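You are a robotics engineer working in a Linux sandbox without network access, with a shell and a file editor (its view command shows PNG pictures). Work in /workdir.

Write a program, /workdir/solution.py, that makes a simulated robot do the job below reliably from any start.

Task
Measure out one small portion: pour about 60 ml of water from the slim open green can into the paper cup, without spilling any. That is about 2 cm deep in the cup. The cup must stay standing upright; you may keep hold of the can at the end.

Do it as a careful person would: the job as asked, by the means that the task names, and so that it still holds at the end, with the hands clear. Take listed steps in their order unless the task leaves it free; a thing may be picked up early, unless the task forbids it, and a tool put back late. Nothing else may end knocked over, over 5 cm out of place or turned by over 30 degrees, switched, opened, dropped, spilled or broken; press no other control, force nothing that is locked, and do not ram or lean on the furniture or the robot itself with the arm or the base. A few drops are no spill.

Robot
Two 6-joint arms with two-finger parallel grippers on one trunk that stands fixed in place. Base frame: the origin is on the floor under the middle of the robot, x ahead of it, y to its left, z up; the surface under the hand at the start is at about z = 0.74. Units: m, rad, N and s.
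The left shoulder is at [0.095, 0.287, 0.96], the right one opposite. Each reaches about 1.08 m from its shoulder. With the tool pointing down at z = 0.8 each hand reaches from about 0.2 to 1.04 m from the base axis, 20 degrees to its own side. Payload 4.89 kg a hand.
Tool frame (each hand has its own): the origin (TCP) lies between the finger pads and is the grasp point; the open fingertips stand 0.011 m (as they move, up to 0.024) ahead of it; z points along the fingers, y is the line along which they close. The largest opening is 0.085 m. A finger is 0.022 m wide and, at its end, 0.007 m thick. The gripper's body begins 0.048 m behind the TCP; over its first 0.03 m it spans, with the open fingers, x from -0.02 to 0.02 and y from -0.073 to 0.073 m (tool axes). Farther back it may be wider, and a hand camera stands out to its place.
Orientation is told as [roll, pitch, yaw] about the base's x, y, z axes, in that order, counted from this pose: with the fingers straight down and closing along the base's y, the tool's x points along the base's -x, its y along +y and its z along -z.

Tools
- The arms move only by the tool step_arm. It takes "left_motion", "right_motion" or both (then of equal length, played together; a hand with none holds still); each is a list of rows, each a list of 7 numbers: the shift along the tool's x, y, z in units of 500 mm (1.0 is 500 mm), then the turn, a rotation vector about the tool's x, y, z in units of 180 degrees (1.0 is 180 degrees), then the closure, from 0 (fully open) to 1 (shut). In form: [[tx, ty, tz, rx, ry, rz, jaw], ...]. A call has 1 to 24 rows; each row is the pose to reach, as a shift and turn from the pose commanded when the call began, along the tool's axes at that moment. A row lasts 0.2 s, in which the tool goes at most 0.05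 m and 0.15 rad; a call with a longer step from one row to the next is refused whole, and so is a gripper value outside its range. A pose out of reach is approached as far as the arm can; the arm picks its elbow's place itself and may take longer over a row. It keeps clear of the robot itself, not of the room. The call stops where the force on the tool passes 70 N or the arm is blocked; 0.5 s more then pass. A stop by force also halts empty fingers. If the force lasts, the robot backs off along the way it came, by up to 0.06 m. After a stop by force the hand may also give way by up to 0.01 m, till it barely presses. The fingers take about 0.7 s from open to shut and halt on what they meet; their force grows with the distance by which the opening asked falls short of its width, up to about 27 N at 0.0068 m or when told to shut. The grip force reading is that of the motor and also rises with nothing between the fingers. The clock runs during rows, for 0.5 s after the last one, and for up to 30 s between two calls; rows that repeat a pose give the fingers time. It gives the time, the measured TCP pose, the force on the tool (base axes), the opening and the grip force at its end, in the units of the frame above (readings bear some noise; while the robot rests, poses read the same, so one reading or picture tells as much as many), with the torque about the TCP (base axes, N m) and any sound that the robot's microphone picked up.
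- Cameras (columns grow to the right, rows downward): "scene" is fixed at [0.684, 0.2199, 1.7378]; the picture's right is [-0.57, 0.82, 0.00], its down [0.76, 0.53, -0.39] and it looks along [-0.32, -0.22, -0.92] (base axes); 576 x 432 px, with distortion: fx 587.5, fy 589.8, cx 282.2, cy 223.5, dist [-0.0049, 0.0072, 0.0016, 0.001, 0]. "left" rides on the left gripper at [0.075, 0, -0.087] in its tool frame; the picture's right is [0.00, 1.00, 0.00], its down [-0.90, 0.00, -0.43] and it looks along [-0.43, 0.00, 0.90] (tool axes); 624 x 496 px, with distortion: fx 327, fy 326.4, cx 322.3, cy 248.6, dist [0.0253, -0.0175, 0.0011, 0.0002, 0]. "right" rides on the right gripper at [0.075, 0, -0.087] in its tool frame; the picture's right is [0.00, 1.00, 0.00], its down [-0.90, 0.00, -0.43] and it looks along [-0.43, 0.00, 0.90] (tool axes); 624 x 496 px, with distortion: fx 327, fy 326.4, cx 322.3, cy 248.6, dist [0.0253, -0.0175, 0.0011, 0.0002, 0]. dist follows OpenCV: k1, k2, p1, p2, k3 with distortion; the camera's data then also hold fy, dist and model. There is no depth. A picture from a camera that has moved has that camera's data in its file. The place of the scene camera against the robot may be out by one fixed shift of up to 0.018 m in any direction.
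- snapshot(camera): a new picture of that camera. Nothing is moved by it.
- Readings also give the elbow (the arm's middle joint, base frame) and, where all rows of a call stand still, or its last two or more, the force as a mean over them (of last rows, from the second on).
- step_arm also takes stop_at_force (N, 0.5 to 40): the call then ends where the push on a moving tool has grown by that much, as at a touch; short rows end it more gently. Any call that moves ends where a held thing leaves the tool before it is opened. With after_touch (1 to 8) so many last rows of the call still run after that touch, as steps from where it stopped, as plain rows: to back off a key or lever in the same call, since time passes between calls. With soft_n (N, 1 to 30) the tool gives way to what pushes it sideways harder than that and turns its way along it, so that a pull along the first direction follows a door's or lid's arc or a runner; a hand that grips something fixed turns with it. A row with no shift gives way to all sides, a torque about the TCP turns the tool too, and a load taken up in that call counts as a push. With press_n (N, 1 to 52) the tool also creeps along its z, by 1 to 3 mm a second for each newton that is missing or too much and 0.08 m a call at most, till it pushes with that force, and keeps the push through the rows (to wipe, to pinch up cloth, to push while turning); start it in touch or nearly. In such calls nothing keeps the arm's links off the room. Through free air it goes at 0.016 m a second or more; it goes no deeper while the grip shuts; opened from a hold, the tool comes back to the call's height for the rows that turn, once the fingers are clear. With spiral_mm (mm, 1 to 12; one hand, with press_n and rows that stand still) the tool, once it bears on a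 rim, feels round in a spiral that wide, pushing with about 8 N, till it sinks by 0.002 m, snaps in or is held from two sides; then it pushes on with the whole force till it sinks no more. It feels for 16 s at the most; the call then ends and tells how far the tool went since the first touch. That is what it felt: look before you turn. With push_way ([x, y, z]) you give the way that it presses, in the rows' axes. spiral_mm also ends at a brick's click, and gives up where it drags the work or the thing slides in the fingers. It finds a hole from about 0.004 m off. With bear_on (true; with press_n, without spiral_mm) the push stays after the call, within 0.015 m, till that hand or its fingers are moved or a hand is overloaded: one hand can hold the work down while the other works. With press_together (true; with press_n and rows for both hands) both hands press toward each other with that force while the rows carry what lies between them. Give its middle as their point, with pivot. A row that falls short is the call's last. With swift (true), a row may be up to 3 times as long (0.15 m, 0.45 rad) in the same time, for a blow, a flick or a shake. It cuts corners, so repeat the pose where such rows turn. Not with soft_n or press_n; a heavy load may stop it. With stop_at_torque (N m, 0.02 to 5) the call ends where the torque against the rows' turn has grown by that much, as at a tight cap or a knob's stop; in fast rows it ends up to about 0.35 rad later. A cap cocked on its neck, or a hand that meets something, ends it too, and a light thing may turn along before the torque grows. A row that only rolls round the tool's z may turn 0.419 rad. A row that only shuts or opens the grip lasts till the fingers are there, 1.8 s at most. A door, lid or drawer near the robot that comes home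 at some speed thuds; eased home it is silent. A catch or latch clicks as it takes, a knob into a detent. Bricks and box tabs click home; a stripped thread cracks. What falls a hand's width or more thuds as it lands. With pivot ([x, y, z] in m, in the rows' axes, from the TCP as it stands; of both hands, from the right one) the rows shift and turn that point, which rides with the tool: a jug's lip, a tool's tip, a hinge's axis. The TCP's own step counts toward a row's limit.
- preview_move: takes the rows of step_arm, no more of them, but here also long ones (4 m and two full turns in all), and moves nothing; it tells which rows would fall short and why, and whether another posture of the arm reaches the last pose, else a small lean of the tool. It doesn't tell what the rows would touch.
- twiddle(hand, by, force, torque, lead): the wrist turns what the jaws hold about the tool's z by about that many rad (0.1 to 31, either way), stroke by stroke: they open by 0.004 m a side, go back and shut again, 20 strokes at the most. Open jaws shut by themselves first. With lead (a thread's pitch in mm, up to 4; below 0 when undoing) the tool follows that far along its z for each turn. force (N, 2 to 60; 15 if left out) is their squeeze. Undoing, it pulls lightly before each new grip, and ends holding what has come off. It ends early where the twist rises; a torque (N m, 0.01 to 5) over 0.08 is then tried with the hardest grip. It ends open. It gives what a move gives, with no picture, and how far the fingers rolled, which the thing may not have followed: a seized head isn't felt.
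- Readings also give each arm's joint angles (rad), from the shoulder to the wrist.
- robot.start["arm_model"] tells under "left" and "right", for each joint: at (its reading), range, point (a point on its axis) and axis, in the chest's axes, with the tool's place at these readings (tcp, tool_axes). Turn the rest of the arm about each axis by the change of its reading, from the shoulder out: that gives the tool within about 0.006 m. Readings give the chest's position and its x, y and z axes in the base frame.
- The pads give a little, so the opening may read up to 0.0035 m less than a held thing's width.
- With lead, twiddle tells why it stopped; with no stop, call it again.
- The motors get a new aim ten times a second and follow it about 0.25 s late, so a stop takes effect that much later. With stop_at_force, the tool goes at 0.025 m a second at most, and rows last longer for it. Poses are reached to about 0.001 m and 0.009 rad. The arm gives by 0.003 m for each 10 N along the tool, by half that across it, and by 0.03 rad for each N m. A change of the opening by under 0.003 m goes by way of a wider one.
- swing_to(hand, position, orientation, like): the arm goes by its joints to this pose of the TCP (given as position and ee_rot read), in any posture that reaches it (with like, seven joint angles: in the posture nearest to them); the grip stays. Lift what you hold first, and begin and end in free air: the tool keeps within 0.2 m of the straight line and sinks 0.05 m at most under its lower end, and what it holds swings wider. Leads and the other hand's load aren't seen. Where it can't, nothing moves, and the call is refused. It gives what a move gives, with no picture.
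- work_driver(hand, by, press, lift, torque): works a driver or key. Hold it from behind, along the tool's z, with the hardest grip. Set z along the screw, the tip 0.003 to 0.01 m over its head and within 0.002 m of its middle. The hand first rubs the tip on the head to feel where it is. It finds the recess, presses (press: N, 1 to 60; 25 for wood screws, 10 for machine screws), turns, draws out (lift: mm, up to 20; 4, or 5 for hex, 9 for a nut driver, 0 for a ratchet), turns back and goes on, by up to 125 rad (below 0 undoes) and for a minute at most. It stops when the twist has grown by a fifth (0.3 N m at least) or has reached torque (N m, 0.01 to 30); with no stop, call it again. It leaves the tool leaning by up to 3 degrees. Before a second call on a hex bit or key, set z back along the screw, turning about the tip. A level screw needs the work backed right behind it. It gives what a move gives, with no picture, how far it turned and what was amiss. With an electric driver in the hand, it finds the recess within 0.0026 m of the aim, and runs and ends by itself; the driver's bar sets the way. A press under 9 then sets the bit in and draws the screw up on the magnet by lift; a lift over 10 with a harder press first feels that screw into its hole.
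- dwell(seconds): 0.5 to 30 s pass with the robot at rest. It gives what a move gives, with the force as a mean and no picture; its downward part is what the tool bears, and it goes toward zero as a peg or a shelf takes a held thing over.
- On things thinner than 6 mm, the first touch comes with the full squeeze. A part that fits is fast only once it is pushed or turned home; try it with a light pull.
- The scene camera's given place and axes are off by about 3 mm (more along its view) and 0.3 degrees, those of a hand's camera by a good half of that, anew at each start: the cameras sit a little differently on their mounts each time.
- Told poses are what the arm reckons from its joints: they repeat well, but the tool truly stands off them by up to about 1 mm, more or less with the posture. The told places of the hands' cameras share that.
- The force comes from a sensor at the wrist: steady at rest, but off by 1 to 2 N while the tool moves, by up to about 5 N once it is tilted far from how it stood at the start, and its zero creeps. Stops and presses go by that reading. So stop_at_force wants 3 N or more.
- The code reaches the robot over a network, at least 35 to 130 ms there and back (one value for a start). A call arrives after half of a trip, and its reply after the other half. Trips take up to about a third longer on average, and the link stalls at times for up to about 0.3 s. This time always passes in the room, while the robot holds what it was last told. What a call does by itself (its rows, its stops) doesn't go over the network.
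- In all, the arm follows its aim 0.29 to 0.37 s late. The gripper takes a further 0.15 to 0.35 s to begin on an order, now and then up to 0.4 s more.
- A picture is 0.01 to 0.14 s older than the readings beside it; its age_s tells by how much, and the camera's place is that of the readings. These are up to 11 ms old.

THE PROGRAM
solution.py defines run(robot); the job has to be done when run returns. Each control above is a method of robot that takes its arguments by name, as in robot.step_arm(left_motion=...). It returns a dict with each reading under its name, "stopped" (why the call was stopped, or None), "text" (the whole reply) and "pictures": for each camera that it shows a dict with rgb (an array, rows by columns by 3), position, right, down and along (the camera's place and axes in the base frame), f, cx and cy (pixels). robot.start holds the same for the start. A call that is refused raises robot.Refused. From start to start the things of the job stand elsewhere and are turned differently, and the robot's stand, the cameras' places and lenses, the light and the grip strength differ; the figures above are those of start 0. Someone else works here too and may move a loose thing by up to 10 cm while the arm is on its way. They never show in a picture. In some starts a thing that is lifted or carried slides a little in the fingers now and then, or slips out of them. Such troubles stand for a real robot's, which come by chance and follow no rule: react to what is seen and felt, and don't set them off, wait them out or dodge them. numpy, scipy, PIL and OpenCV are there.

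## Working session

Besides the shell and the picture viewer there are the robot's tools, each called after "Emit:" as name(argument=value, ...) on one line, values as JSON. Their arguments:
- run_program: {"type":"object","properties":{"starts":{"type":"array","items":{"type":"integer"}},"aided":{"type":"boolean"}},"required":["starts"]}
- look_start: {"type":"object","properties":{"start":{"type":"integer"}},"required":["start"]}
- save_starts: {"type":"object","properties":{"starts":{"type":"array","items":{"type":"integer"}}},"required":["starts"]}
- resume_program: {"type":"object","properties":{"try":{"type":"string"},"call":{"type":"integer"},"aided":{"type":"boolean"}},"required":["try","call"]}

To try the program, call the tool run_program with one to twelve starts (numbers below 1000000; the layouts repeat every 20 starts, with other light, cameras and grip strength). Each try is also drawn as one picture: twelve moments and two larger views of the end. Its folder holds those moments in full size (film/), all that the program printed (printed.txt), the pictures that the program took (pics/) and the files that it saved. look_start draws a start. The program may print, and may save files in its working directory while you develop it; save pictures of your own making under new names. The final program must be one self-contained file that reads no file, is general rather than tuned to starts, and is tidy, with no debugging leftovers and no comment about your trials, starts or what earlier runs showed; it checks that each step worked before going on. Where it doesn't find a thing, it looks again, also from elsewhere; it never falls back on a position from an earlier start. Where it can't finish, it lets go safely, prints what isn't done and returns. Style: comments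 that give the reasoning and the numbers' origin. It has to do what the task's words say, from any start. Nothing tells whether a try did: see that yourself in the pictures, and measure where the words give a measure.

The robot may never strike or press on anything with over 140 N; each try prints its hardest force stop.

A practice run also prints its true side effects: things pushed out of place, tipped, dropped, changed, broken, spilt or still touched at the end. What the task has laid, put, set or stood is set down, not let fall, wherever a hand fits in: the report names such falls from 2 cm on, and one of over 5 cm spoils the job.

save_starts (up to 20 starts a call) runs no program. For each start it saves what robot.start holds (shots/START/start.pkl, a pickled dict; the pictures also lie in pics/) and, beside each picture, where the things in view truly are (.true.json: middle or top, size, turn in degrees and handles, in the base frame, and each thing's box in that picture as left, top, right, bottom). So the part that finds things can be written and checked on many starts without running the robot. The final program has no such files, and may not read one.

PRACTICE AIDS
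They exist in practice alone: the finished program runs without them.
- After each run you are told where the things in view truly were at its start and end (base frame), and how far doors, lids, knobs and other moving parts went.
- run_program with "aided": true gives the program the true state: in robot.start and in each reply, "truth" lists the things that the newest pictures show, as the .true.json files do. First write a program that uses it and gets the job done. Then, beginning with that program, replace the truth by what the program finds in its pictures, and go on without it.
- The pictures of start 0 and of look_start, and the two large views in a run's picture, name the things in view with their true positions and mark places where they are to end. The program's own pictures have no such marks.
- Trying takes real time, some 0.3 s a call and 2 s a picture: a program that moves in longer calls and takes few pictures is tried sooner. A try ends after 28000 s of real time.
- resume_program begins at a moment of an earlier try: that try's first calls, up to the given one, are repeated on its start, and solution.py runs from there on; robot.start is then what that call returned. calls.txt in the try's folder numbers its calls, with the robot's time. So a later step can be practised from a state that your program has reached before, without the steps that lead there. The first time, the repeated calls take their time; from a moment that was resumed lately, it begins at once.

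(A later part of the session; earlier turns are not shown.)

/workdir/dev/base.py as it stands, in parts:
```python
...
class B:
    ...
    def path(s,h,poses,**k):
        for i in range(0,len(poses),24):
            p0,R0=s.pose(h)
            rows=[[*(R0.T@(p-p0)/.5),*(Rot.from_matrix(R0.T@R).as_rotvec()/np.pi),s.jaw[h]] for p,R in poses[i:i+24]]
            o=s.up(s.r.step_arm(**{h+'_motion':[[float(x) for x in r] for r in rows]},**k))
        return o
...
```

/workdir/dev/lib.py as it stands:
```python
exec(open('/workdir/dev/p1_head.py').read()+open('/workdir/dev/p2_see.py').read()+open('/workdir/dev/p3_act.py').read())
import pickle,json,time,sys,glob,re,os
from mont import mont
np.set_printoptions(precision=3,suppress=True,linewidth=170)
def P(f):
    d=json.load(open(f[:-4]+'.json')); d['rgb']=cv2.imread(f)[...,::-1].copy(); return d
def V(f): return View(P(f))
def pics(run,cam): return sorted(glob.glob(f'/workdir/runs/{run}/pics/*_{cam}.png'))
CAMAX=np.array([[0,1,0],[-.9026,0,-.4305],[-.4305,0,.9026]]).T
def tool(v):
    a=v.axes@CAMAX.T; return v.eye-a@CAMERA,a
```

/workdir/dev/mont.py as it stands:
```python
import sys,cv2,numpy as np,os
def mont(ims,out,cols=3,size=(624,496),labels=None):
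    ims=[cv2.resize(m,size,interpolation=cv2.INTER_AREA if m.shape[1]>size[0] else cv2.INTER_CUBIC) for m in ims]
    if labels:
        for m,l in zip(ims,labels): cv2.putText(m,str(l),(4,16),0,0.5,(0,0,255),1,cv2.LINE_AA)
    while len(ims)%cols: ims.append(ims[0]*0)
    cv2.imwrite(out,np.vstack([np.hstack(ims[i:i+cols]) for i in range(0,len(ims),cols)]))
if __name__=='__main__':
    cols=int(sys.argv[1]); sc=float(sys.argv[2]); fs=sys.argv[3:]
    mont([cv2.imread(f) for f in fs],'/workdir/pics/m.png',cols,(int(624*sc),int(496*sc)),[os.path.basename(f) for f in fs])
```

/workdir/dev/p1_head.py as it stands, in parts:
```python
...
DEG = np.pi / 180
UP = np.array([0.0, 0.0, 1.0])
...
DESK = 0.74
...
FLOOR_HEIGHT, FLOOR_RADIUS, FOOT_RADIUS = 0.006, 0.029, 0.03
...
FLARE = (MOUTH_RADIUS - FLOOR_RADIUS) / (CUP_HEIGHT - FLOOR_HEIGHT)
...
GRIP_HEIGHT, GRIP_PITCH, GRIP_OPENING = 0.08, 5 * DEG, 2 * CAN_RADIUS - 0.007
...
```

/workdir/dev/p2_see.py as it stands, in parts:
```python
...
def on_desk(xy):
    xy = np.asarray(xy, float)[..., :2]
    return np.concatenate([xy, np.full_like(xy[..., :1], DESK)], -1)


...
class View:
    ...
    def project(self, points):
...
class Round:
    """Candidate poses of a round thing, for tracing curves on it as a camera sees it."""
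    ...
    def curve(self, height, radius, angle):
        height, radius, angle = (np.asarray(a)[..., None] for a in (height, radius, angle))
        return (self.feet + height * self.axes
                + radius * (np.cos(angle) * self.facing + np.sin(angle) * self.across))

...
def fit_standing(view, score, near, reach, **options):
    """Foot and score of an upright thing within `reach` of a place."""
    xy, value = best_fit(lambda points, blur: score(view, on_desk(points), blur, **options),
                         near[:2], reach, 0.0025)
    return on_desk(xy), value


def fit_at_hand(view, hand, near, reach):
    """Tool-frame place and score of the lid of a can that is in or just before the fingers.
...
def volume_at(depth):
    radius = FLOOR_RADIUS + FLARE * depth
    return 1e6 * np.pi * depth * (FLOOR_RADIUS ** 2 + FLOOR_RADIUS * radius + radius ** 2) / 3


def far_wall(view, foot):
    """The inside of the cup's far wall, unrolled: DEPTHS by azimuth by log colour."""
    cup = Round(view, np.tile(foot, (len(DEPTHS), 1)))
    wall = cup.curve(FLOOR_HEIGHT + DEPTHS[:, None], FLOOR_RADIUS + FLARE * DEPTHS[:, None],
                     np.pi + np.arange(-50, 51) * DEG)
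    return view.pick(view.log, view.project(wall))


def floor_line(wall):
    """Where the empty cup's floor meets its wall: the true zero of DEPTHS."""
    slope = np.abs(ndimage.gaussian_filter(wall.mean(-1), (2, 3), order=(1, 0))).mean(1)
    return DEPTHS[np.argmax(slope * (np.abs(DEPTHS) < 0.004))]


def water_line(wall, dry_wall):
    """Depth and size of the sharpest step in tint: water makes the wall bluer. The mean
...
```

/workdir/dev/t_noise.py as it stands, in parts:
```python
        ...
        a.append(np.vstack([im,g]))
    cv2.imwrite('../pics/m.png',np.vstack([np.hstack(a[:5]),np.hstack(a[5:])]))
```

Emit:
run_program(starts=[60,62,64,65,67,69,71,73,75,77])

```text
start 60: the program ran to its end; ended at 156 s after 114 calls; force stops 0; side effects: none; picture: runs/025_start60/film.png
truly, at the start (base frame, m): open slim can middle [0.664, -0.03, 0.817], turned -143.0 degrees; paper cup middle [0.428, 0.154, 0.796], turned 125.0 degrees; back sanitizer bottle pump middle [0.529, 0.42, 0.942], slid to -0.0 (shut 0.0, open 0.013); front sanitizer bottle pump middle [0.5, 0.511, 0.95], slid to -0.0 (shut 0.0, open 0.013); back sanitizer bottle middle [0.533, 0.421, 0.831], turned -160.0 degrees; front sanitizer bottle middle [0.497, 0.509, 0.835], turned 172.0 degrees; marker cap middle [0.53, 0.319, 0.75], turned 46.0 degrees; marker middle [0.564, 0.285, 0.749], turned 46.0 degrees; escape key middle [0.594, 0.198, 0.759], slid to 0.0 (shut 0.0, open 0.003); tick key middle [0.582, 0.18, 0.758], slid to 0.0 (shut 0.0, open 0.003); tab key middle [0.575, 0.161, 0.757], slid to 0.0 (shut 0.0, open 0.003); one key middle [0.598, 0.169, 0.758], slid to 0.0 (shut 0.0, open 0.003); caps key middle [0.566, 0.144, 0.756], slid to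 0.0 (shut 0.0, open 0.003)
truly, at the end (base frame, m): open slim can middle [0.546, 0.003, 0.857], turned -151.0 degrees; paper cup middle [0.428, 0.154, 0.796], turned 125.0 degrees; alt key middle [0.58, 0.089, 0.754], slid to 0.0 (shut 0.0, open 0.003); function key middle [0.561, 0.102, 0.754], slid to 0.0 (shut 0.0, open 0.003); space key middle [0.639, 0.049, 0.754], slid to 0.0 (shut 0.0, open 0.003); letter x key middle [0.601, 0.098, 0.755], slid to 0.0 (shut 0.0, open 0.003); letter c key middle [0.617, 0.087, 0.755], slid to 0.0 (shut 0.0, open 0.003); letter z key middle [0.585, 0.109, 0.755], slid to 0.0 (shut 0.0, open 0.003); letter v key middle [0.632, 0.076, 0.755], slid to 0.0 (shut 0.0, open 0.003); control key middle [0.541, 0.116, 0.754], slid to 0.0 (shut 0.0, open 0.003); letter b key middle [0.648, 0.066, 0.755], slid to 0.0 (shut 0.0, open 0.003); shift key middle [0.56, 0.126, 0.755], slid to 0.0 (shut 0.0, open 0.003); letter d key middle [0.619, 0.108, 0.756], slid to 0.0 (shut 0.0, open 0.003); letter n key middle [0.664, 0.055, 0.755], slid to 0.0 (shut 0.0, open 0.003); letter s key middle [0.604, 0.119, 0.756], slid to 0.0 (shut 0.0, open 0.003); letter f key middle [0.635, 0.097, 0.756], slid to 0.0 (shut 0.0, open 0.003)
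truly, parts that move: back sanitizer bottle pump slides from 0 (shut) to 13 (open) mm: -0 at the start, -0 to -0 on the way, -0 at the end; front sanitizer bottle pump slides from 0 (shut) to 13 (open) mm: -0 at the start, -0 to -0 on the way, -0 at the end; escape key slides from 0 (shut) to 3 (open) mm: 0 at the start, 0 to 0 on the way, 0 at the end; tick key slides from 0 (shut) to 3 (open) mm: 0 at the start, 0 to 0 on the way, 0 at the end; tab key slides from 0 (shut) to 3 (open) mm: 0 at the start, 0 to 0 on the way, 0 at the end; one key slides from 0 (shut) to 3 (open) mm: 0 at the start, 0 to 0 on the way, 0 at the end; caps key slides from 0 (shut) to 3 (open) mm: 0 at the start, 0 to 0 on the way, 0 at the end; second alt key slides from 0 (shut) to 3 (open) mm: 0 at the start, 0 to 0 on the way, 0 at the end
Poured about 59 ml, going by the water line.

start 62: the program ran to its end; ended at 149 s after 109 calls; force stops 0; side effects: none; picture: runs/025_start62/film.png
truly, at the start (base frame, m): open slim can middle [0.714, -0.029, 0.817], turned -143.0 degrees; paper cup middle [0.493, 0.14, 0.796], turned -29.0 degrees; back sanitizer bottle pump middle [0.579, 0.42, 0.942], slid to -0.0 (shut 0.0, open 0.013); front sanitizer bottle pump middle [0.55, 0.512, 0.95], slid to -0.0 (shut 0.0, open 0.013); back sanitizer bottle middle [0.582, 0.422, 0.831], turned -160.0 degrees; front sanitizer bottle middle [0.547, 0.509, 0.835], turned 172.0 degrees; marker cap middle [0.58, 0.319, 0.75], turned 46.0 degrees; marker middle [0.613, 0.285, 0.749], turned 46.0 degrees; escape key middle [0.644, 0.198, 0.759], slid to 0.0 (shut 0.0, open 0.003); tick key middle [0.632, 0.18, 0.758], slid to 0.0 (shut 0.0, open 0.003); tab key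 middle [0.625, 0.162, 0.757], slid to 0.0 (shut 0.0, open 0.003); one key middle [0.647, 0.169, 0.758], slid to 0.0 (shut 0.0, open 0.003); plastic fork middle [0.686, 0.238, 0.744], turned 139.0 degrees; function one key middle [0.676, 0.177, 0.759], slid to 0.0 (shut 0.0, open 0.003); caps key middle [0.616, 0.144, 0.756], slid to 0.0 (shut 0.0, open 0.003); two key middle [0.663, 0.158, 0.758], slid to 0.0 (shut 0.0, open 0.003)
truly, at the end (base frame, m): open slim can middle [0.606, -0.013, 0.862], turned -148.0 degrees; paper cup middle [0.493, 0.14, 0.796], turned -29.0 degrees; space key middle [0.689, 0.049, 0.754], slid to 0.0 (shut 0.0, open 0.003); alt key middle [0.63, 0.089, 0.754], slid to 0.0 (shut 0.0, open 0.003); letter c key middle [0.667, 0.087, 0.755], slid to 0.0 (shut 0.0, open 0.003); letter v key middle [0.682, 0.077, 0.755], slid to 0.0 (shut 0.0, open 0.003); function key middle [0.611, 0.102, 0.754], slid to 0.0 (shut 0.0, open 0.003); letter x key middle [0.651, 0.098, 0.755], slid to 0.0 (shut 0.0, open 0.003); letter b key middle [0.698, 0.066, 0.755], slid to 0.0 (shut 0.0, open 0.003); letter z key middle [0.635, 0.109, 0.755], slid to 0.0 (shut 0.0, open 0.003); letter n key middle [0.714, 0.055, 0.755], slid to 0.0 (shut 0.0, open 0.003); control key middle [0.591, 0.116, 0.754], slid to 0.0 (shut 0.0, open 0.003); letter f key middle [0.685, 0.098, 0.756], slid to 0.0 (shut 0.0, open 0.003); letter m key middle [0.729, 0.045, 0.755], slid to 0.0 (shut 0.0, open 0.003); letter d key middle [0.669, 0.108, 0.756], slid to 0.0 (shut 0.0, open 0.003); letter g key middle [0.701, 0.087, 0.756], slid to 0.0 (shut 0.0, open 0.003)
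truly, parts that move: back sanitizer bottle pump slides from 0 (shut) to 13 (open) mm: -0 at the start, -0 to -0 on the way, -0 at the end; front sanitizer bottle pump slides from 0 (shut) to 13 (open) mm: -0 at the start, -0 to -0 on the way, -0 at the end; escape key slides from 0 (shut) to 3 (open) mm: 0 at the start, 0 to 0 on the way, 0 at the end; tick key slides from 0 (shut) to 3 (open) mm: 0 at the start, 0 to 0 on the way, 0 at the end; tab key slides from 0 (shut) to 3 (open) mm: 0 at the start, 0 to 0 on the way, 0 at the end; one key slides from 0 (shut) to 3 (open) mm: 0 at the start, 0 to 0 on the way, 0 at the end; function one key slides from 0 (shut) to 3 (open) mm: 0 at the start, 0 to 0 on the way, 0 at the end; caps key slides from 0 (shut) to 3 (open) mm: 0 at the start, 0 to 0 on the way, 0 at the end
Poured about 62 ml, going by the water line.

start 64: the program ran to its end; ended at 172 s after 125 calls; force stops 0; side effects: none; picture: runs/025_start64/film.png
truly, at the start (base frame, m): open slim can middle [0.664, -0.03, 0.817], turned -143.0 degrees; paper cup middle [0.325, 0.07, 0.796], turned -55.0 degrees; back sanitizer bottle pump middle [0.529, 0.42, 0.942], slid to -0.0 (shut 0.0, open 0.013); front sanitizer bottle pump middle [0.5, 0.511, 0.95], slid to -0.0 (shut 0.0, open 0.013); back sanitizer bottle middle [0.533, 0.421, 0.831], turned -160.0 degrees; front sanitizer bottle middle [0.497, 0.509, 0.835], turned 172.0 degrees; marker cap middle [0.53, 0.319, 0.75], turned 46.0 degrees; marker middle [0.564, 0.285, 0.749], turned 46.0 degrees; escape key middle [0.594, 0.198, 0.759], slid to 0.0 (shut 0.0, open 0.003); tick key middle [0.582, 0.18, 0.758], slid to 0.0 (shut 0.0, open 0.003); one key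 middle [0.598, 0.169, 0.758], slid to 0.0 (shut 0.0, open 0.003); function one key middle [0.626, 0.176, 0.759], slid to 0.0 (shut 0.0, open 0.003); tab key middle [0.575, 0.161, 0.757], slid to 0.0 (shut 0.0, open 0.003); plastic fork middle [0.636, 0.238, 0.744], turned 138.0 degrees; two key middle [0.613, 0.158, 0.758], slid to 0.0 (shut 0.0, open 0.003); function two key middle [0.641, 0.166, 0.759], slid to 0.0 (shut 0.0, open 0.003)
truly, at the end (base frame, m): open slim can middle [0.457, -0.062, 0.857], turned -137.0 degrees; paper cup middle [0.325, 0.07, 0.796], turned -55.0 degrees; function key middle [0.561, 0.102, 0.754], slid to 0.0 (shut 0.0, open 0.003); alt key middle [0.58, 0.089, 0.754], slid to 0.0 (shut 0.0, open 0.003); control key middle [0.541, 0.116, 0.754], slid to 0.0 (shut 0.0, open 0.003); back sanitizer bottle pump middle [0.529, 0.42, 0.942], slid to -0.0 (shut 0.0, open 0.013); letter z key middle [0.585, 0.109, 0.755], slid to 0.0 (shut 0.0, open 0.003); space key middle [0.639, 0.049, 0.754], slid to 0.0 (shut 0.0, open 0.003); shift key middle [0.56, 0.126, 0.755], slid to 0.0 (shut 0.0, open 0.003); letter x key middle [0.601, 0.098, 0.755], slid to 0.0 (shut 0.0, open 0.003); front sanitizer bottle pump middle [0.5, 0.511, 0.95], slid to -0.0 (shut 0.0, open 0.013); letter c key middle [0.617, 0.087, 0.755], slid to 0.0 (shut 0.0, open 0.003); letter v key middle [0.632, 0.076, 0.755], slid to 0.0 (shut 0.0, open 0.003); letter b key middle [0.648, 0.066, 0.755], slid to 0.0 (shut 0.0, open 0.003); letter a key middle [0.588, 0.13, 0.756], slid to 0.0 (shut 0.0, open 0.003); letter s key middle [0.604, 0.119, 0.756], slid to 0.0 (shut 0.0, open 0.003)
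truly, parts that move: back sanitizer bottle pump slides from 0 (shut) to 13 (open) mm: -0 at the start, -0 to -0 on the way, -0 at the end; front sanitizer bottle pump slides from 0 (shut) to 13 (open) mm: -0 at the start, -0 to -0 on the way, -0 at the end; escape key slides from 0 (shut) to 3 (open) mm: 0 at the start, 0 to 0 on the way, 0 at the end; tick key slides from 0 (shut) to 3 (open) mm: 0 at the start, 0 to 0 on the way, 0 at the end; one key slides from 0 (shut) to 3 (open) mm: 0 at the start, 0 to 0 on the way, 0 at the end; function one key slides from 0 (shut) to 3 (open) mm: 0 at the start, 0 to 0 on the way, 0 at the end; tab key slides from 0 (shut) to 3 (open) mm: 0 at the start, 0 to 0 on the way, 0 at the end; two key slides from 0 (shut) to 3 (open) mm: 0 at the start, 0 to 0 on the way, 0 at the end
Poured about 59 ml, going by the water line.

start 65: the program ran to its end; ended at 142 s after 115 calls; force stops 0; side effects: none; picture: runs/025_start65/film.png
truly, at the start (base frame, m): open slim can middle [0.664, -0.129, 0.817], turned -143.0 degrees; paper cup middle [0.414, 0.231, 0.796], turned 135.0 degrees; back sanitizer bottle pump middle [0.529, 0.32, 0.942], slid to -0.0 (shut 0.0, open 0.013); front sanitizer bottle pump middle [0.5, 0.412, 0.95], slid to -0.0 (shut 0.0, open 0.013); back sanitizer bottle middle [0.532, 0.322, 0.831], turned -160.0 degrees; front sanitizer bottle middle [0.497, 0.409, 0.835], turned 172.0 degrees; acrylic pen tray middle [0.748, 0.344, 0.764], turned -157.0 degrees; marker cap middle [0.53, 0.219, 0.75], turned 46.0 degrees; marker middle [0.563, 0.185, 0.749], turned 46.0 degrees; plastic fork middle [0.636, 0.138, 0.744], turned 139.0 degrees; escape key middle [0.594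, 0.098, 0.759], slid to 0.0 (shut 0.0, open 0.003); function one key middle [0.626, 0.077, 0.759], slid to 0.0 (shut 0.0, open 0.003); tick key middle [0.582, 0.08, 0.758], slid to 0.0 (shut 0.0, open 0.003); function two key middle [0.641, 0.066, 0.759], slid to 0.0 (shut 0.0, open 0.003); one key middle [0.597, 0.069, 0.758], slid to 0.0 (shut 0.0, open 0.003); space key middle [0.639, -0.051, 0.754], slid to 0.0 (shut 0.0, open 0.003)
truly, at the end (base frame, m): open slim can middle [0.489, 0.056, 0.858], turned -161.0 degrees; paper cup middle [0.414, 0.231, 0.796], turned 135.0 degrees; control key middle [0.541, 0.016, 0.754], slid to 0.0 (shut 0.0, open 0.003); caps key middle [0.566, 0.044, 0.756], slid to 0.0 (shut 0.0, open 0.003); shift key middle [0.56, 0.026, 0.755], slid to 0.0 (shut 0.0, open 0.003); tab key middle [0.575, 0.062, 0.757], slid to 0.0 (shut 0.0, open 0.003); tick key middle [0.582, 0.08, 0.758], slid to 0.0 (shut 0.0, open 0.003); function key middle [0.561, 0.002, 0.754], slid to 0.0 (shut 0.0, open 0.003); letter a key middle [0.588, 0.03, 0.756], slid to 0.0 (shut 0.0, open 0.003); letter q key middle [0.595, 0.048, 0.757], slid to 0.0 (shut 0.0, open 0.003); one key middle [0.597, 0.069, 0.758], slid to 0.0 (shut 0.0, open 0.003); escape key middle [0.594, 0.098, 0.759], slid to 0.0 (shut 0.0, open 0.003); letter z key middle [0.585, 0.009, 0.755], slid to 0.0 (shut 0.0, open 0.003); alt key middle [0.58, -0.011, 0.754], slid to 0.0 (shut 0.0, open 0.003); letter s key middle [0.604, 0.019, 0.756], slid to 0.0 (shut 0.0, open 0.003); letter w key middle [0.61, 0.037, 0.757], slid to 0.0 (shut 0.0, open 0.003)
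truly, parts that move: back sanitizer bottle pump slides from 0 (shut) to 13 (open) mm: -0 at the start, -0 to -0 on the way, -0 at the end; front sanitizer bottle pump slides from 0 (shut) to 13 (open) mm: -0 at the start, -0 to -0 on the way, -0 at the end; escape key slides from 0 (shut) to 3 (open) mm: 0 at the start, 0 to 0 on the way, 0 at the end; function one key slides from 0 (shut) to 3 (open) mm: 0 at the start, 0 to 0 on the way, 0 at the end; tick key slides from 0 (shut) to 3 (open) mm: 0 at the start, 0 to 0 on the way, 0 at the end; function two key slides from 0 (shut) to 3 (open) mm: 0 at the start, 0 to 0 on the way, 0 at the end; one key slides from 0 (shut) to 3 (open) mm: 0 at the start, 0 to 0 on the way, 0 at the end; space key slides from 0 (shut) to 3 (open) mm: 0 at the start, 0 to 0 on the way, 0 at the end
Poured about 56 ml, going by the water line.

start 67: the program ran to its end; ended at 252 s after 196 calls; force stops 0; side effects: none; picture: runs/025_start67/film.png
truly, at the start (base frame, m): open slim can middle [0.664, -0.03, 0.817], turned -143.0 degrees; paper cup middle [0.432, 0.165, 0.796], turned -101.0 degrees; back sanitizer bottle pump middle [0.529, 0.42, 0.942], slid to -0.0 (shut 0.0, open 0.013); front sanitizer bottle pump middle [0.5, 0.511, 0.95], slid to -0.0 (shut 0.0, open 0.013); back sanitizer bottle middle [0.533, 0.421, 0.831], turned -160.0 degrees; escape key middle [0.594, 0.198, 0.759], slid to 0.0 (shut 0.0, open 0.003); tick key middle [0.582, 0.18, 0.758], slid to 0.0 (shut 0.0, open 0.003); marker cap middle [0.53, 0.319, 0.75], turned 46.0 degrees; marker middle [0.564, 0.285, 0.749], turned 46.0 degrees; tab key middle [0.575, 0.161, 0.757], slid to 0.0 (shut 0.0, open 0.003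)
truly, at the end (base frame, m): open slim can middle [0.552, 0.012, 0.852], turned -143.0 degrees; paper cup middle [0.432, 0.165, 0.796], turned -101.0 degrees; alt key middle [0.58, 0.089, 0.754], slid to 0.0 (shut 0.0, open 0.003); function key middle [0.561, 0.102, 0.754], slid to 0.0 (shut 0.0, open 0.003); space key middle [0.639, 0.049, 0.754], slid to 0.0 (shut 0.0, open 0.003); letter x key middle [0.601, 0.098, 0.755], slid to 0.0 (shut 0.0, open 0.003); letter c key middle [0.617, 0.087, 0.755], slid to 0.0 (shut 0.0, open 0.003); letter z key middle [0.585, 0.109, 0.755], slid to 0.0 (shut 0.0, open 0.003); letter v key middle [0.632, 0.076, 0.755], slid to 0.0 (shut 0.0, open 0.003); control key middle [0.541, 0.116, 0.754], slid to 0.0 (shut 0.0, open 0.003); letter b key middle [0.648, 0.066, 0.755], slid to 0.0 (shut 0.0, open 0.003); shift key middle [0.56, 0.126, 0.755], slid to 0.0 (shut 0.0, open 0.003); letter d key middle [0.619, 0.108, 0.756], slid to 0.0 (shut 0.0, open 0.003); letter s key middle [0.604, 0.119, 0.756], slid to 0.0 (shut 0.0, open 0.003); letter f key middle [0.635, 0.097, 0.756], slid to 0.0 (shut 0.0, open 0.003); letter n key middle [0.664, 0.055, 0.755], slid to 0.0 (shut 0.0, open 0.003)
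truly, parts that move: back sanitizer bottle pump slides from 0 (shut) to 13 (open) mm: -0 at the start, -0 to -0 on the way, -0 at the end; front sanitizer bottle pump slides from 0 (shut) to 13 (open) mm: -0 at the start, -0 to -0 on the way, -0 at the end; escape key slides from 0 (shut) to 3 (open) mm: 0 at the start, 0 to 0 on the way, 0 at the end; tick key slides from 0 (shut) to 3 (open) mm: 0 at the start, 0 to 0 on the way, 0 at the end; tab key slides from 0 (shut) to 3 (open) mm: 0 at the start, 0 to 0 on the way, 0 at the end; second alt key slides from 0 (shut) to 3 (open) mm: 0 at the start, 0 to 0 on the way, 0 at the end; system key slides from 0 (shut) to 3 (open) mm: 0 at the start, 0 to 0 on the way, 0 at the end; space key slides from 0 (shut) to 3 (open) mm: 0 at the start, 0 to 0 on the way, 0 at the end
The can slid in the fingers; standing it down.
The can slid in the fingers; standing it down.
The can slid in the fingers; standing it down.
Poured about 69 ml, going by the water line.

start 69: the program ran to its end; ended at 150 s after 113 calls; force stops 0; side effects: none; picture: runs/025_start69/film.png
truly, at the start (base frame, m): open slim can middle [0.714, -0.08, 0.817], turned -143.0 degrees; paper cup middle [0.41, -0.011, 0.796], turned 87.0 degrees; back sanitizer bottle pump middle [0.579, 0.37, 0.942], slid to -0.0 (shut 0.0, open 0.013); chair left armrest middle [0.545, -0.454, 0.752], slid to 0.065 (shut 0.0, open 0.07); front sanitizer bottle pump middle [0.55, 0.461, 0.95], slid to -0.0 (shut 0.0, open 0.013); tick key middle [0.632, 0.13, 0.758], slid to 0.0 (shut 0.0, open 0.003); tab key middle [0.625, 0.111, 0.757], slid to 0.0 (shut 0.0, open 0.003); caps key middle [0.616, 0.094, 0.756], slid to 0.0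 (shut 0.0, open 0.003); escape key middle [0.644, 0.148, 0.759], slid to 0.0 (shut 0.0, open 0.003); control key middle [0.591, 0.066, 0.754], slid to 0.0 (shut 0.0, open 0.003); shift key middle [0.61, 0.076, 0.755], slid to 0.0 (shut 0.0, open 0.003); one key middle [0.648, 0.119, 0.758], slid to 0.0 (shut 0.0, open 0.003); letter q key middle [0.645, 0.098, 0.757], slid to 0.0 (shut 0.0, open 0.003); letter a key middle [0.638, 0.08, 0.756], slid to 0.0 (shut 0.0, open 0.003); function key middle [0.611, 0.052, 0.754], slid to 0.0 (shut 0.0, open 0.003); two key middle [0.663, 0.108, 0.758], slid to 0.0 (shut 0.0, open 0.003)
truly, at the end (base frame, m): open slim can middle [0.525, -0.163, 0.857], turned -148.0 degrees; paper cup middle [0.41, -0.011, 0.796], turned 87.0 degrees; front sanitizer bottle pump middle [0.55, 0.461, 0.95], slid to -0.0 (shut 0.0, open 0.013); back sanitizer bottle pump middle [0.579, 0.37, 0.942], slid to -0.0 (shut 0.0, open 0.013); alt key middle [0.63, 0.039, 0.754], slid to 0.0 (shut 0.0, open 0.003); space key middle [0.689, -0.001, 0.754], slid to 0.0 (shut 0.0, open 0.003); function key middle [0.611, 0.052, 0.754], slid to 0.0 (shut 0.0, open 0.003); control key middle [0.591, 0.066, 0.754], slid to 0.0 (shut 0.0, open 0.003); letter c key middle [0.667, 0.037, 0.755], slid to 0.0 (shut 0.0, open 0.003); letter x key middle [0.651, 0.048, 0.755], slid to 0.0 (shut 0.0, open 0.003); letter v key middle [0.682, 0.026, 0.755], slid to 0.0 (shut 0.0, open 0.003); letter z key middle [0.635, 0.058, 0.755], slid to 0.0 (shut 0.0, open 0.003); letter b key middle [0.698, 0.016, 0.755], slid to 0.0 (shut 0.0, open 0.003); letter n key middle [0.714, 0.005, 0.755], slid to 0.0 (shut 0.0, open 0.003); shift key middle [0.61, 0.076, 0.755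], slid to 0.0 (shut 0.0, open 0.003); second alt key middle [0.748, -0.041, 0.754], slid to 0.0 (shut 0.0, open 0.003)
truly, parts that move: back sanitizer bottle pump slides from 0 (shut) to 13 (open) mm: -0 at the start, -0 to -0 on the way, -0 at the end; chair left armrest slides from 0 (shut) to 70 (open) mm: 65 at the start, 65 to 65 on the way, 65 at the end; front sanitizer bottle pump slides from 0 (shut) to 13 (open) mm: -0 at the start, -0 to -0 on the way, -0 at the end; tick key slides from 0 (shut) to 3 (open) mm: 0 at the start, 0 to 0 on the way, 0 at the end; tab key slides from 0 (shut) to 3 (open) mm: 0 at the start, 0 to 0 on the way, 0 at the end; caps key slides from 0 (shut) to 3 (open) mm: 0 at the start, 0 to 0 on the way, 0 at the end; escape key slides from 0 (shut) to 3 (open) mm: 0 at the start, 0 to 0 on the way, 0 at the end; control key slides from 0 (shut) to 3 (open) mm: 0 at the start, 0 to 0 on the way, 0 at the end
Poured about 60 ml, going by the water line.

start 71: the program ran to its end; ended at 174 s after 130 calls; force stops 0; side effects: none; picture: runs/025_start71/film.png
truly, at the start (base frame, m): open slim can middle [0.714, -0.13, 0.817], turned -143.0 degrees; paper cup middle [0.383, 0.118, 0.796], turned -175.0 degrees; back sanitizer bottle pump middle [0.579, 0.32, 0.942], slid to -0.0 (shut 0.0, open 0.013); front sanitizer bottle pump middle [0.55, 0.411, 0.95], slid to -0.0 (shut 0.0, open 0.013); back sanitizer bottle middle [0.583, 0.321, 0.831], turned -160.0 degrees; front sanitizer bottle middle [0.547, 0.409, 0.835], turned 172.0 degrees; marker cap middle [0.58, 0.219, 0.75], turned 46.0 degrees; chair left armrest middle [0.545, -0.504, 0.752], slid to 0.065 (shut 0.0, open 0.07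); marker middle [0.614, 0.185, 0.749], turned 46.0 degrees; escape key middle [0.644, 0.098, 0.759], slid to 0.0 (shut 0.0, open 0.003); tick key middle [0.632, 0.08, 0.758], slid to 0.0 (shut 0.0, open 0.003); tab key middle [0.625, 0.061, 0.757], slid to 0.0 (shut 0.0, open 0.003); one key middle [0.648, 0.069, 0.758], slid to 0.0 (shut 0.0, open 0.003); caps key middle [0.616, 0.044, 0.756], slid to 0.0 (shut 0.0, open 0.003); function one key middle [0.676, 0.076, 0.759], slid to 0.0 (shut 0.0, open 0.003)
truly, at the end (base frame, m): open slim can middle [0.502, -0.03, 0.859], turned -146.0 degrees; paper cup middle [0.383, 0.118, 0.796], turned -175.0 degrees; control key middle [0.591, 0.016, 0.754], slid to 0.0 (shut 0.0, open 0.003); function key middle [0.611, 0.002, 0.754], slid to 0.0 (shut 0.0, open 0.003); shift key middle [0.61, 0.026, 0.755], slid to 0.0 (shut 0.0, open 0.003); alt key middle [0.63, -0.011, 0.754], slid to 0.0 (shut 0.0, open 0.003); caps key middle [0.616, 0.044, 0.756], slid to 0.0 (shut 0.0, open 0.003); letter z key middle [0.635, 0.008, 0.755], slid to 0.0 (shut 0.0, open 0.003); letter a key middle [0.638, 0.03, 0.756], slid to 0.0 (shut 0.0, open 0.003); letter x key middle [0.651, -0.002, 0.755], slid to 0.0 (shut 0.0, open 0.003); tab key middle [0.625, 0.061, 0.757], slid to 0.0 (shut 0.0, open 0.003); letter s key middle [0.654, 0.019, 0.756], slid to 0.0 (shut 0.0, open 0.003); letter q key middle [0.645, 0.048, 0.757], slid to 0.0 (shut 0.0, open 0.003); letter c key middle [0.667, -0.013, 0.755], slid to 0.0 (shut 0.0, open 0.003); tick key middle [0.632, 0.08, 0.758], slid to 0.0 (shut 0.0, open 0.003); letter w key middle [0.66, 0.037, 0.757], slid to 0.0 (shut 0.0, open 0.003)
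truly, parts that move: back sanitizer bottle pump slides from 0 (shut) to 13 (open) mm: -0 at the start, -0 to -0 on the way, -0 at the end; front sanitizer bottle pump slides from 0 (shut) to 13 (open) mm: -0 at the start, -0 to -0 on the way, -0 at the end; chair left armrest slides from 0 (shut) to 70 (open) mm: 65 at the start, 65 to 65 on the way, 65 at the end; escape key slides from 0 (shut) to 3 (open) mm: 0 at the start, 0 to 0 on the way, 0 at the end; tick key slides from 0 (shut) to 3 (open) mm: 0 at the start, 0 to 0 on the way, 0 at the end; tab key slides from 0 (shut) to 3 (open) mm: 0 at the start, 0 to 0 on the way, 0 at the end; one key slides from 0 (shut) to 3 (open) mm: 0 at the start, 0 to 0 on the way, 0 at the end; caps key slides from 0 (shut) to 3 (open) mm: 0 at the start, 0 to 0 on the way, 0 at the end
Poured about 60 ml, going by the water line.

start 73: the program ran to its end; ended at 145 s after 112 calls; force stops 0; side effects: none; picture: runs/025_start73/film.png
truly, at the start (base frame, m): open slim can middle [0.664, -0.08, 0.817], turned -143.0 degrees; paper cup middle [0.442, 0.116, 0.796], turned 175.0 degrees; back sanitizer bottle pump middle [0.529, 0.37, 0.942], slid to -0.0 (shut 0.0, open 0.013); front sanitizer bottle pump middle [0.5, 0.461, 0.95], slid to -0.0 (shut 0.0, open 0.013); back sanitizer bottle middle [0.533, 0.371, 0.831], turned -160.0 degrees; front sanitizer bottle middle [0.497, 0.459, 0.835], turned 172.0 degrees; marker cap middle [0.53, 0.269, 0.75], turned 46.0 degrees; marker middle [0.564, 0.235, 0.749], turned 46.0 degrees; escape key middle [0.594, 0.148, 0.759], slid to 0.0 (shut 0.0, open 0.003); tick key middle [0.582, 0.13, 0.758], slid to 0.0 (shut 0.0, open 0.003);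 one key middle [0.598, 0.119, 0.758], slid to 0.0 (shut 0.0, open 0.003); function one key middle [0.626, 0.126, 0.759], slid to 0.0 (shut 0.0, open 0.003); tab key middle [0.575, 0.111, 0.757], slid to 0.0 (shut 0.0, open 0.003); plastic fork middle [0.636, 0.188, 0.744], turned 138.0 degrees; two key middle [0.613, 0.108, 0.758], slid to 0.0 (shut 0.0, open 0.003); caps key middle [0.566, 0.094, 0.756], slid to 0.0 (shut 0.0, open 0.003)
truly, at the end (base frame, m): open slim can middle [0.559, -0.032, 0.857], turned -149.0 degrees; paper cup middle [0.442, 0.116, 0.796], turned 175.0 degrees; alt key middle [0.58, 0.039, 0.754], slid to 0.0 (shut 0.0, open 0.003); function key middle [0.561, 0.052, 0.754], slid to 0.0 (shut 0.0, open 0.003); space key middle [0.639, -0.001, 0.754], slid to 0.0 (shut 0.0, open 0.003); letter c key middle [0.617, 0.037, 0.755], slid to 0.0 (shut 0.0, open 0.003); letter x key middle [0.601, 0.048, 0.755], slid to 0.0 (shut 0.0, open 0.003); letter v key middle [0.632, 0.026, 0.755], slid to 0.0 (shut 0.0, open 0.003); letter z key middle [0.585, 0.059, 0.755], slid to 0.0 (shut 0.0, open 0.003); letter b key middle [0.648, 0.016, 0.755], slid to 0.0 (shut 0.0, open 0.003); control key middle [0.541, 0.066, 0.754], slid to 0.0 (shut 0.0, open 0.003); letter d key middle [0.619, 0.058, 0.756], slid to 0.0 (shut 0.0, open 0.003); shift key middle [0.56, 0.076, 0.755], slid to 0.0 (shut 0.0, open 0.003); letter f key middle [0.635, 0.047, 0.756], slid to 0.0 (shut 0.0, open 0.003); letter s key middle [0.604, 0.069, 0.756], slid to 0.0 (shut 0.0, open 0.003); letter n key middle [0.664, 0.005, 0.755], slid to 0.0 (shut 0.0, open 0.003)
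truly, parts that move: back sanitizer bottle pump slides from 0 (shut) to 13 (open) mm: -0 at the start, -0 to -0 on the way, -0 at the end; front sanitizer bottle pump slides from 0 (shut) to 13 (open) mm: -0 at the start, -0 to -0 on the way, -0 at the end; escape key slides from 0 (shut) to 3 (open) mm: 0 at the start, 0 to 0 on the way, 0 at the end; tick key slides from 0 (shut) to 3 (open) mm: 0 at the start, 0 to 0 on the way, 0 at the end; one key slides from 0 (shut) to 3 (open) mm: 0 at the start, 0 to 0 on the way, 0 at the end; function one key slides from 0 (shut) to 3 (open) mm: 0 at the start, 0 to 0 on the way, 0 at the end; tab key slides from 0 (shut) to 3 (open) mm: 0 at the start, 0 to 0 on the way, 0 at the end; two key slides from 0 (shut) to 3 (open) mm: 0 at the start, 0 to 0 on the way, 0 at the end
Poured about 59 ml, going by the water line.

start 75: the program ran to its end; ended at 196 s after 155 calls; force stops 0; side effects: none; picture: runs/025_start75/film.png
truly, at the start (base frame, m): open slim can middle [0.664, -0.13, 0.817], turned -143.0 degrees; paper cup middle [0.382, 0.179, 0.796], turned -170.0 degrees; back sanitizer bottle pump middle [0.529, 0.32, 0.942], slid to -0.0 (shut 0.0, open 0.013); front sanitizer bottle pump middle [0.5, 0.411, 0.95], slid to -0.0 (shut 0.0, open 0.013); back sanitizer bottle middle [0.533, 0.321, 0.831], turned -160.0 degrees; front sanitizer bottle middle [0.497, 0.409, 0.835], turned 172.0 degrees; second alt key middle [0.698, -0.091, 0.754], slid to 0.0 (shut 0.0, open 0.003); marker cap middle [0.53, 0.219, 0.75], turned 46.0 degrees; system key middle [0.718, -0.105, 0.754], slid to 0.0 (shut 0.0, open 0.003); marker middle [0.564, 0.185, 0.749], turned 46.0 degrees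; space key middle [0.639, -0.051, 0.754], slid to 0.0 (shut 0.0, open 0.003); menu key middle [0.737, -0.118, 0.754], slid to 0.0 (shut 0.0, open 0.003); comma key middle [0.695, -0.066, 0.755], slid to 0.0 (shut 0.0, open 0.003); letter m key middle [0.679, -0.056, 0.755], slid to 0.0 (shut 0.0, open 0.003); point key middle [0.711, -0.077, 0.755], slid to 0.0 (shut 0.0, open 0.003); second control key middle [0.757, -0.131, 0.754], slid to 0.0 (shut 0.0, open 0.003)
truly, at the end (base frame, m): open slim can middle [0.482, 0.018, 0.85], turned -148.0 degrees; paper cup middle [0.382, 0.179, 0.796], turned -170.0 degrees; control key middle [0.541, 0.016, 0.754], slid to 0.0 (shut 0.0, open 0.003); shift key middle [0.56, 0.026, 0.755], slid to 0.0 (shut 0.0, open 0.003); function key middle [0.561, 0.002, 0.754], slid to 0.0 (shut 0.0, open 0.003); caps key middle [0.566, 0.044, 0.756], slid to 0.0 (shut 0.0, open 0.003); tab key middle [0.575, 0.061, 0.757], slid to 0.0 (shut 0.0, open 0.003); letter z key middle [0.585, 0.009, 0.755], slid to 0.0 (shut 0.0, open 0.003); alt key middle [0.58, -0.011, 0.754], slid to 0.0 (shut 0.0, open 0.003); letter a key middle [0.588, 0.03, 0.756], slid to 0.0 (shut 0.0, open 0.003); tick key middle [0.582, 0.08, 0.758], slid to 0.0 (shut 0.0, open 0.003); letter q key middle [0.595, 0.048, 0.757], slid to 0.0 (shut 0.0, open 0.003); letter s key middle [0.604, 0.019, 0.756], slid to 0.0 (shut 0.0, open 0.003); letter x key middle [0.601, -0.002, 0.755], slid to 0.0 (shut 0.0, open 0.003); one key middle [0.598, 0.069, 0.758], slid to 0.0 (shut 0.0, open 0.003); letter w key middle [0.61, 0.037, 0.757], slid to 0.0 (shut 0.0, open 0.003)
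truly, parts that move: back sanitizer bottle pump slides from 0 (shut) to 13 (open) mm: -0 at the start, -0 to -0 on the way, -0 at the end; front sanitizer bottle pump slides from 0 (shut) to 13 (open) mm: -0 at the start, -0 to -0 on the way, -0 at the end; second alt key slides from 0 (shut) to 3 (open) mm: 0 at the start, 0 to 0 on the way, 0 at the end; system key slides from 0 (shut) to 3 (open) mm: 0 at the start, 0 to 0 on the way, 0 at the end; space key slides from 0 (shut) to 3 (open) mm: 0 at the start, 0 to 0 on the way, 0 at the end; menu key slides from 0 (shut) to 3 (open) mm: 0 at the start, 0 to 0 on the way, 0 at the end; comma key slides from 0 (shut) to 3 (open) mm: 0 at the start, 0 to 0 on the way, 0 at the end; letter m key slides from 0 (shut) to 3 (open) mm: 0 at the start, 0 to 0 on the way, 0 at the end
The can slid in the fingers; standing it down.
Poured about 61 ml, going by the water line.

start 77: the program ran to its end; ended at 152 s after 113 calls; force stops 0; side effects: none; picture: runs/025_start77/film.png
truly, at the start (base frame, m): open slim can middle [0.664, -0.03, 0.817], turned -143.0 degrees; paper cup middle [0.412, -0.007, 0.796], turned 96.0 degrees; back sanitizer bottle pump middle [0.529, 0.42, 0.942], slid to -0.0 (shut 0.0, open 0.013); front sanitizer bottle pump middle [0.5, 0.511, 0.95], slid to -0.0 (shut 0.0, open 0.013); back sanitizer bottle middle [0.533, 0.421, 0.831], turned -160.0 degrees; escape key middle [0.594, 0.198, 0.759], slid to 0.0 (shut 0.0, open 0.003); tick key middle [0.582, 0.18, 0.758], slid to 0.0 (shut 0.0, open 0.003); tab key middle [0.575, 0.161, 0.757], slid to 0.0 (shut 0.0, open 0.003); marker middle [0.564, 0.285, 0.749], turned 46.0 degrees; marker cap middle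 [0.53, 0.319, 0.75], turned 46.0 degrees; one key middle [0.598, 0.169, 0.758], slid to 0.0 (shut 0.0, open 0.003); caps key middle [0.566, 0.144, 0.756], slid to 0.0 (shut 0.0, open 0.003); letter q key middle [0.595, 0.148, 0.757], slid to 0.0 (shut 0.0, open 0.003); function one key middle [0.626, 0.176, 0.759], slid to 0.0 (shut 0.0, open 0.003); two key middle [0.613, 0.158, 0.758], slid to 0.0 (shut 0.0, open 0.003); shift key middle [0.56, 0.126, 0.755], slid to 0.0 (shut 0.0, open 0.003)
truly, at the end (base frame, m): open slim can middle [0.528, -0.155, 0.858], turned -146.0 degrees; paper cup middle [0.412, -0.007, 0.796], turned 96.0 degrees; space key middle [0.639, 0.049, 0.754], slid to 0.0 (shut 0.0, open 0.003); second alt key middle [0.698, 0.009, 0.754], slid to 0.0 (shut 0.0, open 0.003); system key middle [0.718, -0.005, 0.754], slid to 0.0 (shut 0.0, open 0.003); alt key middle [0.58, 0.089, 0.754], slid to 0.0 (shut 0.0, open 0.003); letter n key middle [0.664, 0.055, 0.755], slid to 0.0 (shut 0.0, open 0.003); letter m key middle [0.679, 0.044, 0.755], slid to 0.0 (shut 0.0, open 0.003); menu key middle [0.737, -0.018, 0.754], slid to 0.0 (shut 0.0, open 0.003); letter b key middle [0.648, 0.066, 0.755], slid to 0.0 (shut 0.0, open 0.003); comma key middle [0.695, 0.034, 0.755], slid to 0.0 (shut 0.0, open 0.003); letter v key middle [0.632, 0.076, 0.755], slid to 0.0 (shut 0.0, open 0.003); chair left armrest middle [0.495, -0.404, 0.752], slid to 0.065 (shut 0.0, open 0.07); point key middle [0.711, 0.023, 0.755], slid to 0.0 (shut 0.0, open 0.003); letter c key middle [0.617, 0.087, 0.755], slid to 0.0 (shut 0.0, open 0.003); slash key middle [0.726, 0.012, 0.755], slid to 0.0 (shut 0.0, open 0.003)
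truly, parts that move: back sanitizer bottle pump slides from 0 (shut) to 13 (open) mm: -0 at the start, -0 to -0 on the way, -0 at the end; front sanitizer bottle pump slides from 0 (shut) to 13 (open) mm: -0 at the start, -0 to -0 on the way, -0 at the end; escape key slides from 0 (shut) to 3 (open) mm: 0 at the start, 0 to 0 on the way, 0 at the end; tick key slides from 0 (shut) to 3 (open) mm: 0 at the start, 0 to 0 on the way, 0 at the end; tab key slides from 0 (shut) to 3 (open) mm: 0 at the start, 0 to 0 on the way, 0 at the end; one key slides from 0 (shut) to 3 (open) mm: 0 at the start, 0 to 0 on the way, 0 at the end; caps key slides from 0 (shut) to 3 (open) mm: 0 at the start, 0 to 0 on the way, 0 at the end; letter q key slides from 0 (shut) to 3 (open) mm: 0 at the start, 0 to 0 on the way, 0 at the end
Poured about 58 ml, going by the water line.
```

```bash
cd /workdir/dev; cat > t_fin.py <<'E'
from lib import *
a=[]
for arg in sys.argv[2:]:
    s,x,y=arg.split(','); run=f'{sys.argv[1]}_start{s}'; v=V(pics(run,'left')[-1]); true=on_desk([float(x),float(y)])
    cup,_=fit_standing(v,cup_score,true,0.01,close=True)   # takes out the camera mount's error
    c=v.project(cup+.03*UP).astype(int); o=c-40; k=3.25
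    im=cv2.normalize(cv2.resize(v.picture['rgb'][o[1]:o[1]+80,o[0]:o[0]+80,::-1],(260,260),interpolation=cv2.INTER_CUBIC),None,0,255,cv2.NORM_MINMAX)
    R=Round(v,cup[None])
    for d,col in ((0,(255,255,0)),(.01,(0,0,255)),(.02,(0,255,0)),(.03,(0,0,255))):
        for p in v.project(R.curve(FLOOR_HEIGHT+d,FLOOR_RADIUS+FLARE*d,np.pi+np.array([-50,-25,0,25,50])*DEG))[0]:
            cv2.circle(im,tuple(np.round((p-o+.5)*k-.5).astype(int)),1,col,-1)
    cv2.putText(im,'%s (fit off %.0f mm)'%(s,np.linalg.norm(cup-true)*1e3),(2,14),0,.5,(0,0,255),1); a.append(im)
while len(a)%5: a.append(a[0]*0)
cv2.imwrite('../pics/m.png',np.vstack([np.hstack(a[i:i+5]) for i in range(0,len(a),5)]))
E
python3 t_fin.py 025 60,.428,.154 62,.493,.14 64,.325,.07 65,.414,.231 67,.432,.165 69,.41,-.011 71,.383,.118 73,.442,.116 75,.382,.179 77,.412,-.007
cat > t_tr.py <<'E'
from lib import *
run=sys.argv[1]; true=on_desk([float(sys.argv[2]),float(sys.argv[3])])
fs=sorted(glob.glob(f'../runs/{run}/pics/*.png'))[3:]; cup=fit_standing(V(pics(run,'left')[-1]),cup_score,true,.01,close=True)[0]
class H: pass
tilt=0; dry=None; out=[]; last=None
for f in fs:
    v=V(f)
    if 'right' in f:
        h=H(); h.position,h.axes=tool(v); tilt=np.arccos(min(1,(h.axes@[np.cos(GRIP_PITCH),0,-np.sin(GRIP_PITCH)])[2]))/DEG
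        z=h.position[2]-DESK
        if tilt>40 or (tilt<3 and z>.1):
            lid,s=fit_at_hand(v,h,[0.045,0,0],[0.04,0.002,0.024]); out.append('[%s t%.1f %.0f/%.0f]'%(os.path.basename(f)[:3],tilt,lid[0]*1e3,lid[2]*1e3))
        else: out.append('.')
    elif 'left' in f:
        w=far_wall(v,cup)
        if tilt>70 or dry is not None:
            if dry is None: dry=last
            d,s=water_line(w,dry); out.append('%.0fml'%volume_at(d-floor_line(dry)) if s>.03 else '-')
        last=w
print(' '.join(out))
E
python3 t_tr.py 025_start67 .432 .165;  python3 t_tr.py 025_start75 .382 .179
```

```text
. . . . . . . [035 t0.0 78/-9] [043 t0.0 78/-8] [046 t0.0 38/4] . . . . . . [075 t0.0 45/-8] . . . . . . [104 t0.4 49/1] . . . . . . [132 t0.7 77/-7] [140 t0.0 77/-6] [143 t0.0 77/-7] [147 t60.7 77/-7] [150 t60.7 77/-6] [154 t74.8 77/-7] [156 t75.4 77/-7] - [160 t76.2 77/-6] - [165 t77.2 77/-7] - [169 t78.2 77/-7] - [174 t79.3 77/-7] - [178 t80.1 77/-6] 1ml [182 t81.1 77/-7] 24ml 24ml [189 t82.2 77/-7] 44ml 45ml [196 t83.3 77/-7] 51ml 52ml [203 t83.8 77/-6] 52ml [208 t83.8 77/-7] 56ml 56ml [215 t84.2 77/-6] 57ml [219 t84.8 77/-6] 68ml 70ml [227 t0.5 74/-10]
. . . . . . . [034 t0.0 77/-9] [042 t0.0 74/-13] [046 t0.1 74/-13] [049 t0.7 73/-13] [053 t0.1 34/4] . . . . . . [081 t0.4 76/-13] [089 t0.0 76/-11] [093 t0.0 76/-12] [096 t0.0 76/-12] [100 t61.8 76/-14] [103 t61.7 70/-18] [107 t75.0 70/-19] [109 t75.8 70/-18] - [114 t76.6 70/-19] - [118 t77.7 70/-18] - [123 t78.5 70/-19] - [127 t79.6 70/-18] - [132 t80.5 70/-18] 1ml [136 t81.7 70/-18] 18ml 28ml 28ml [146 t82.5 70/-18] 42ml 45ml 45ml [155 t83.7 70/-18] 46ml [160 t83.7 70/-18] 46ml [164 t84.2 70/-18] 53ml 52ml [171 t84.7 70/-19] 62ml 62ml [180 t0.0 70/-18]
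```

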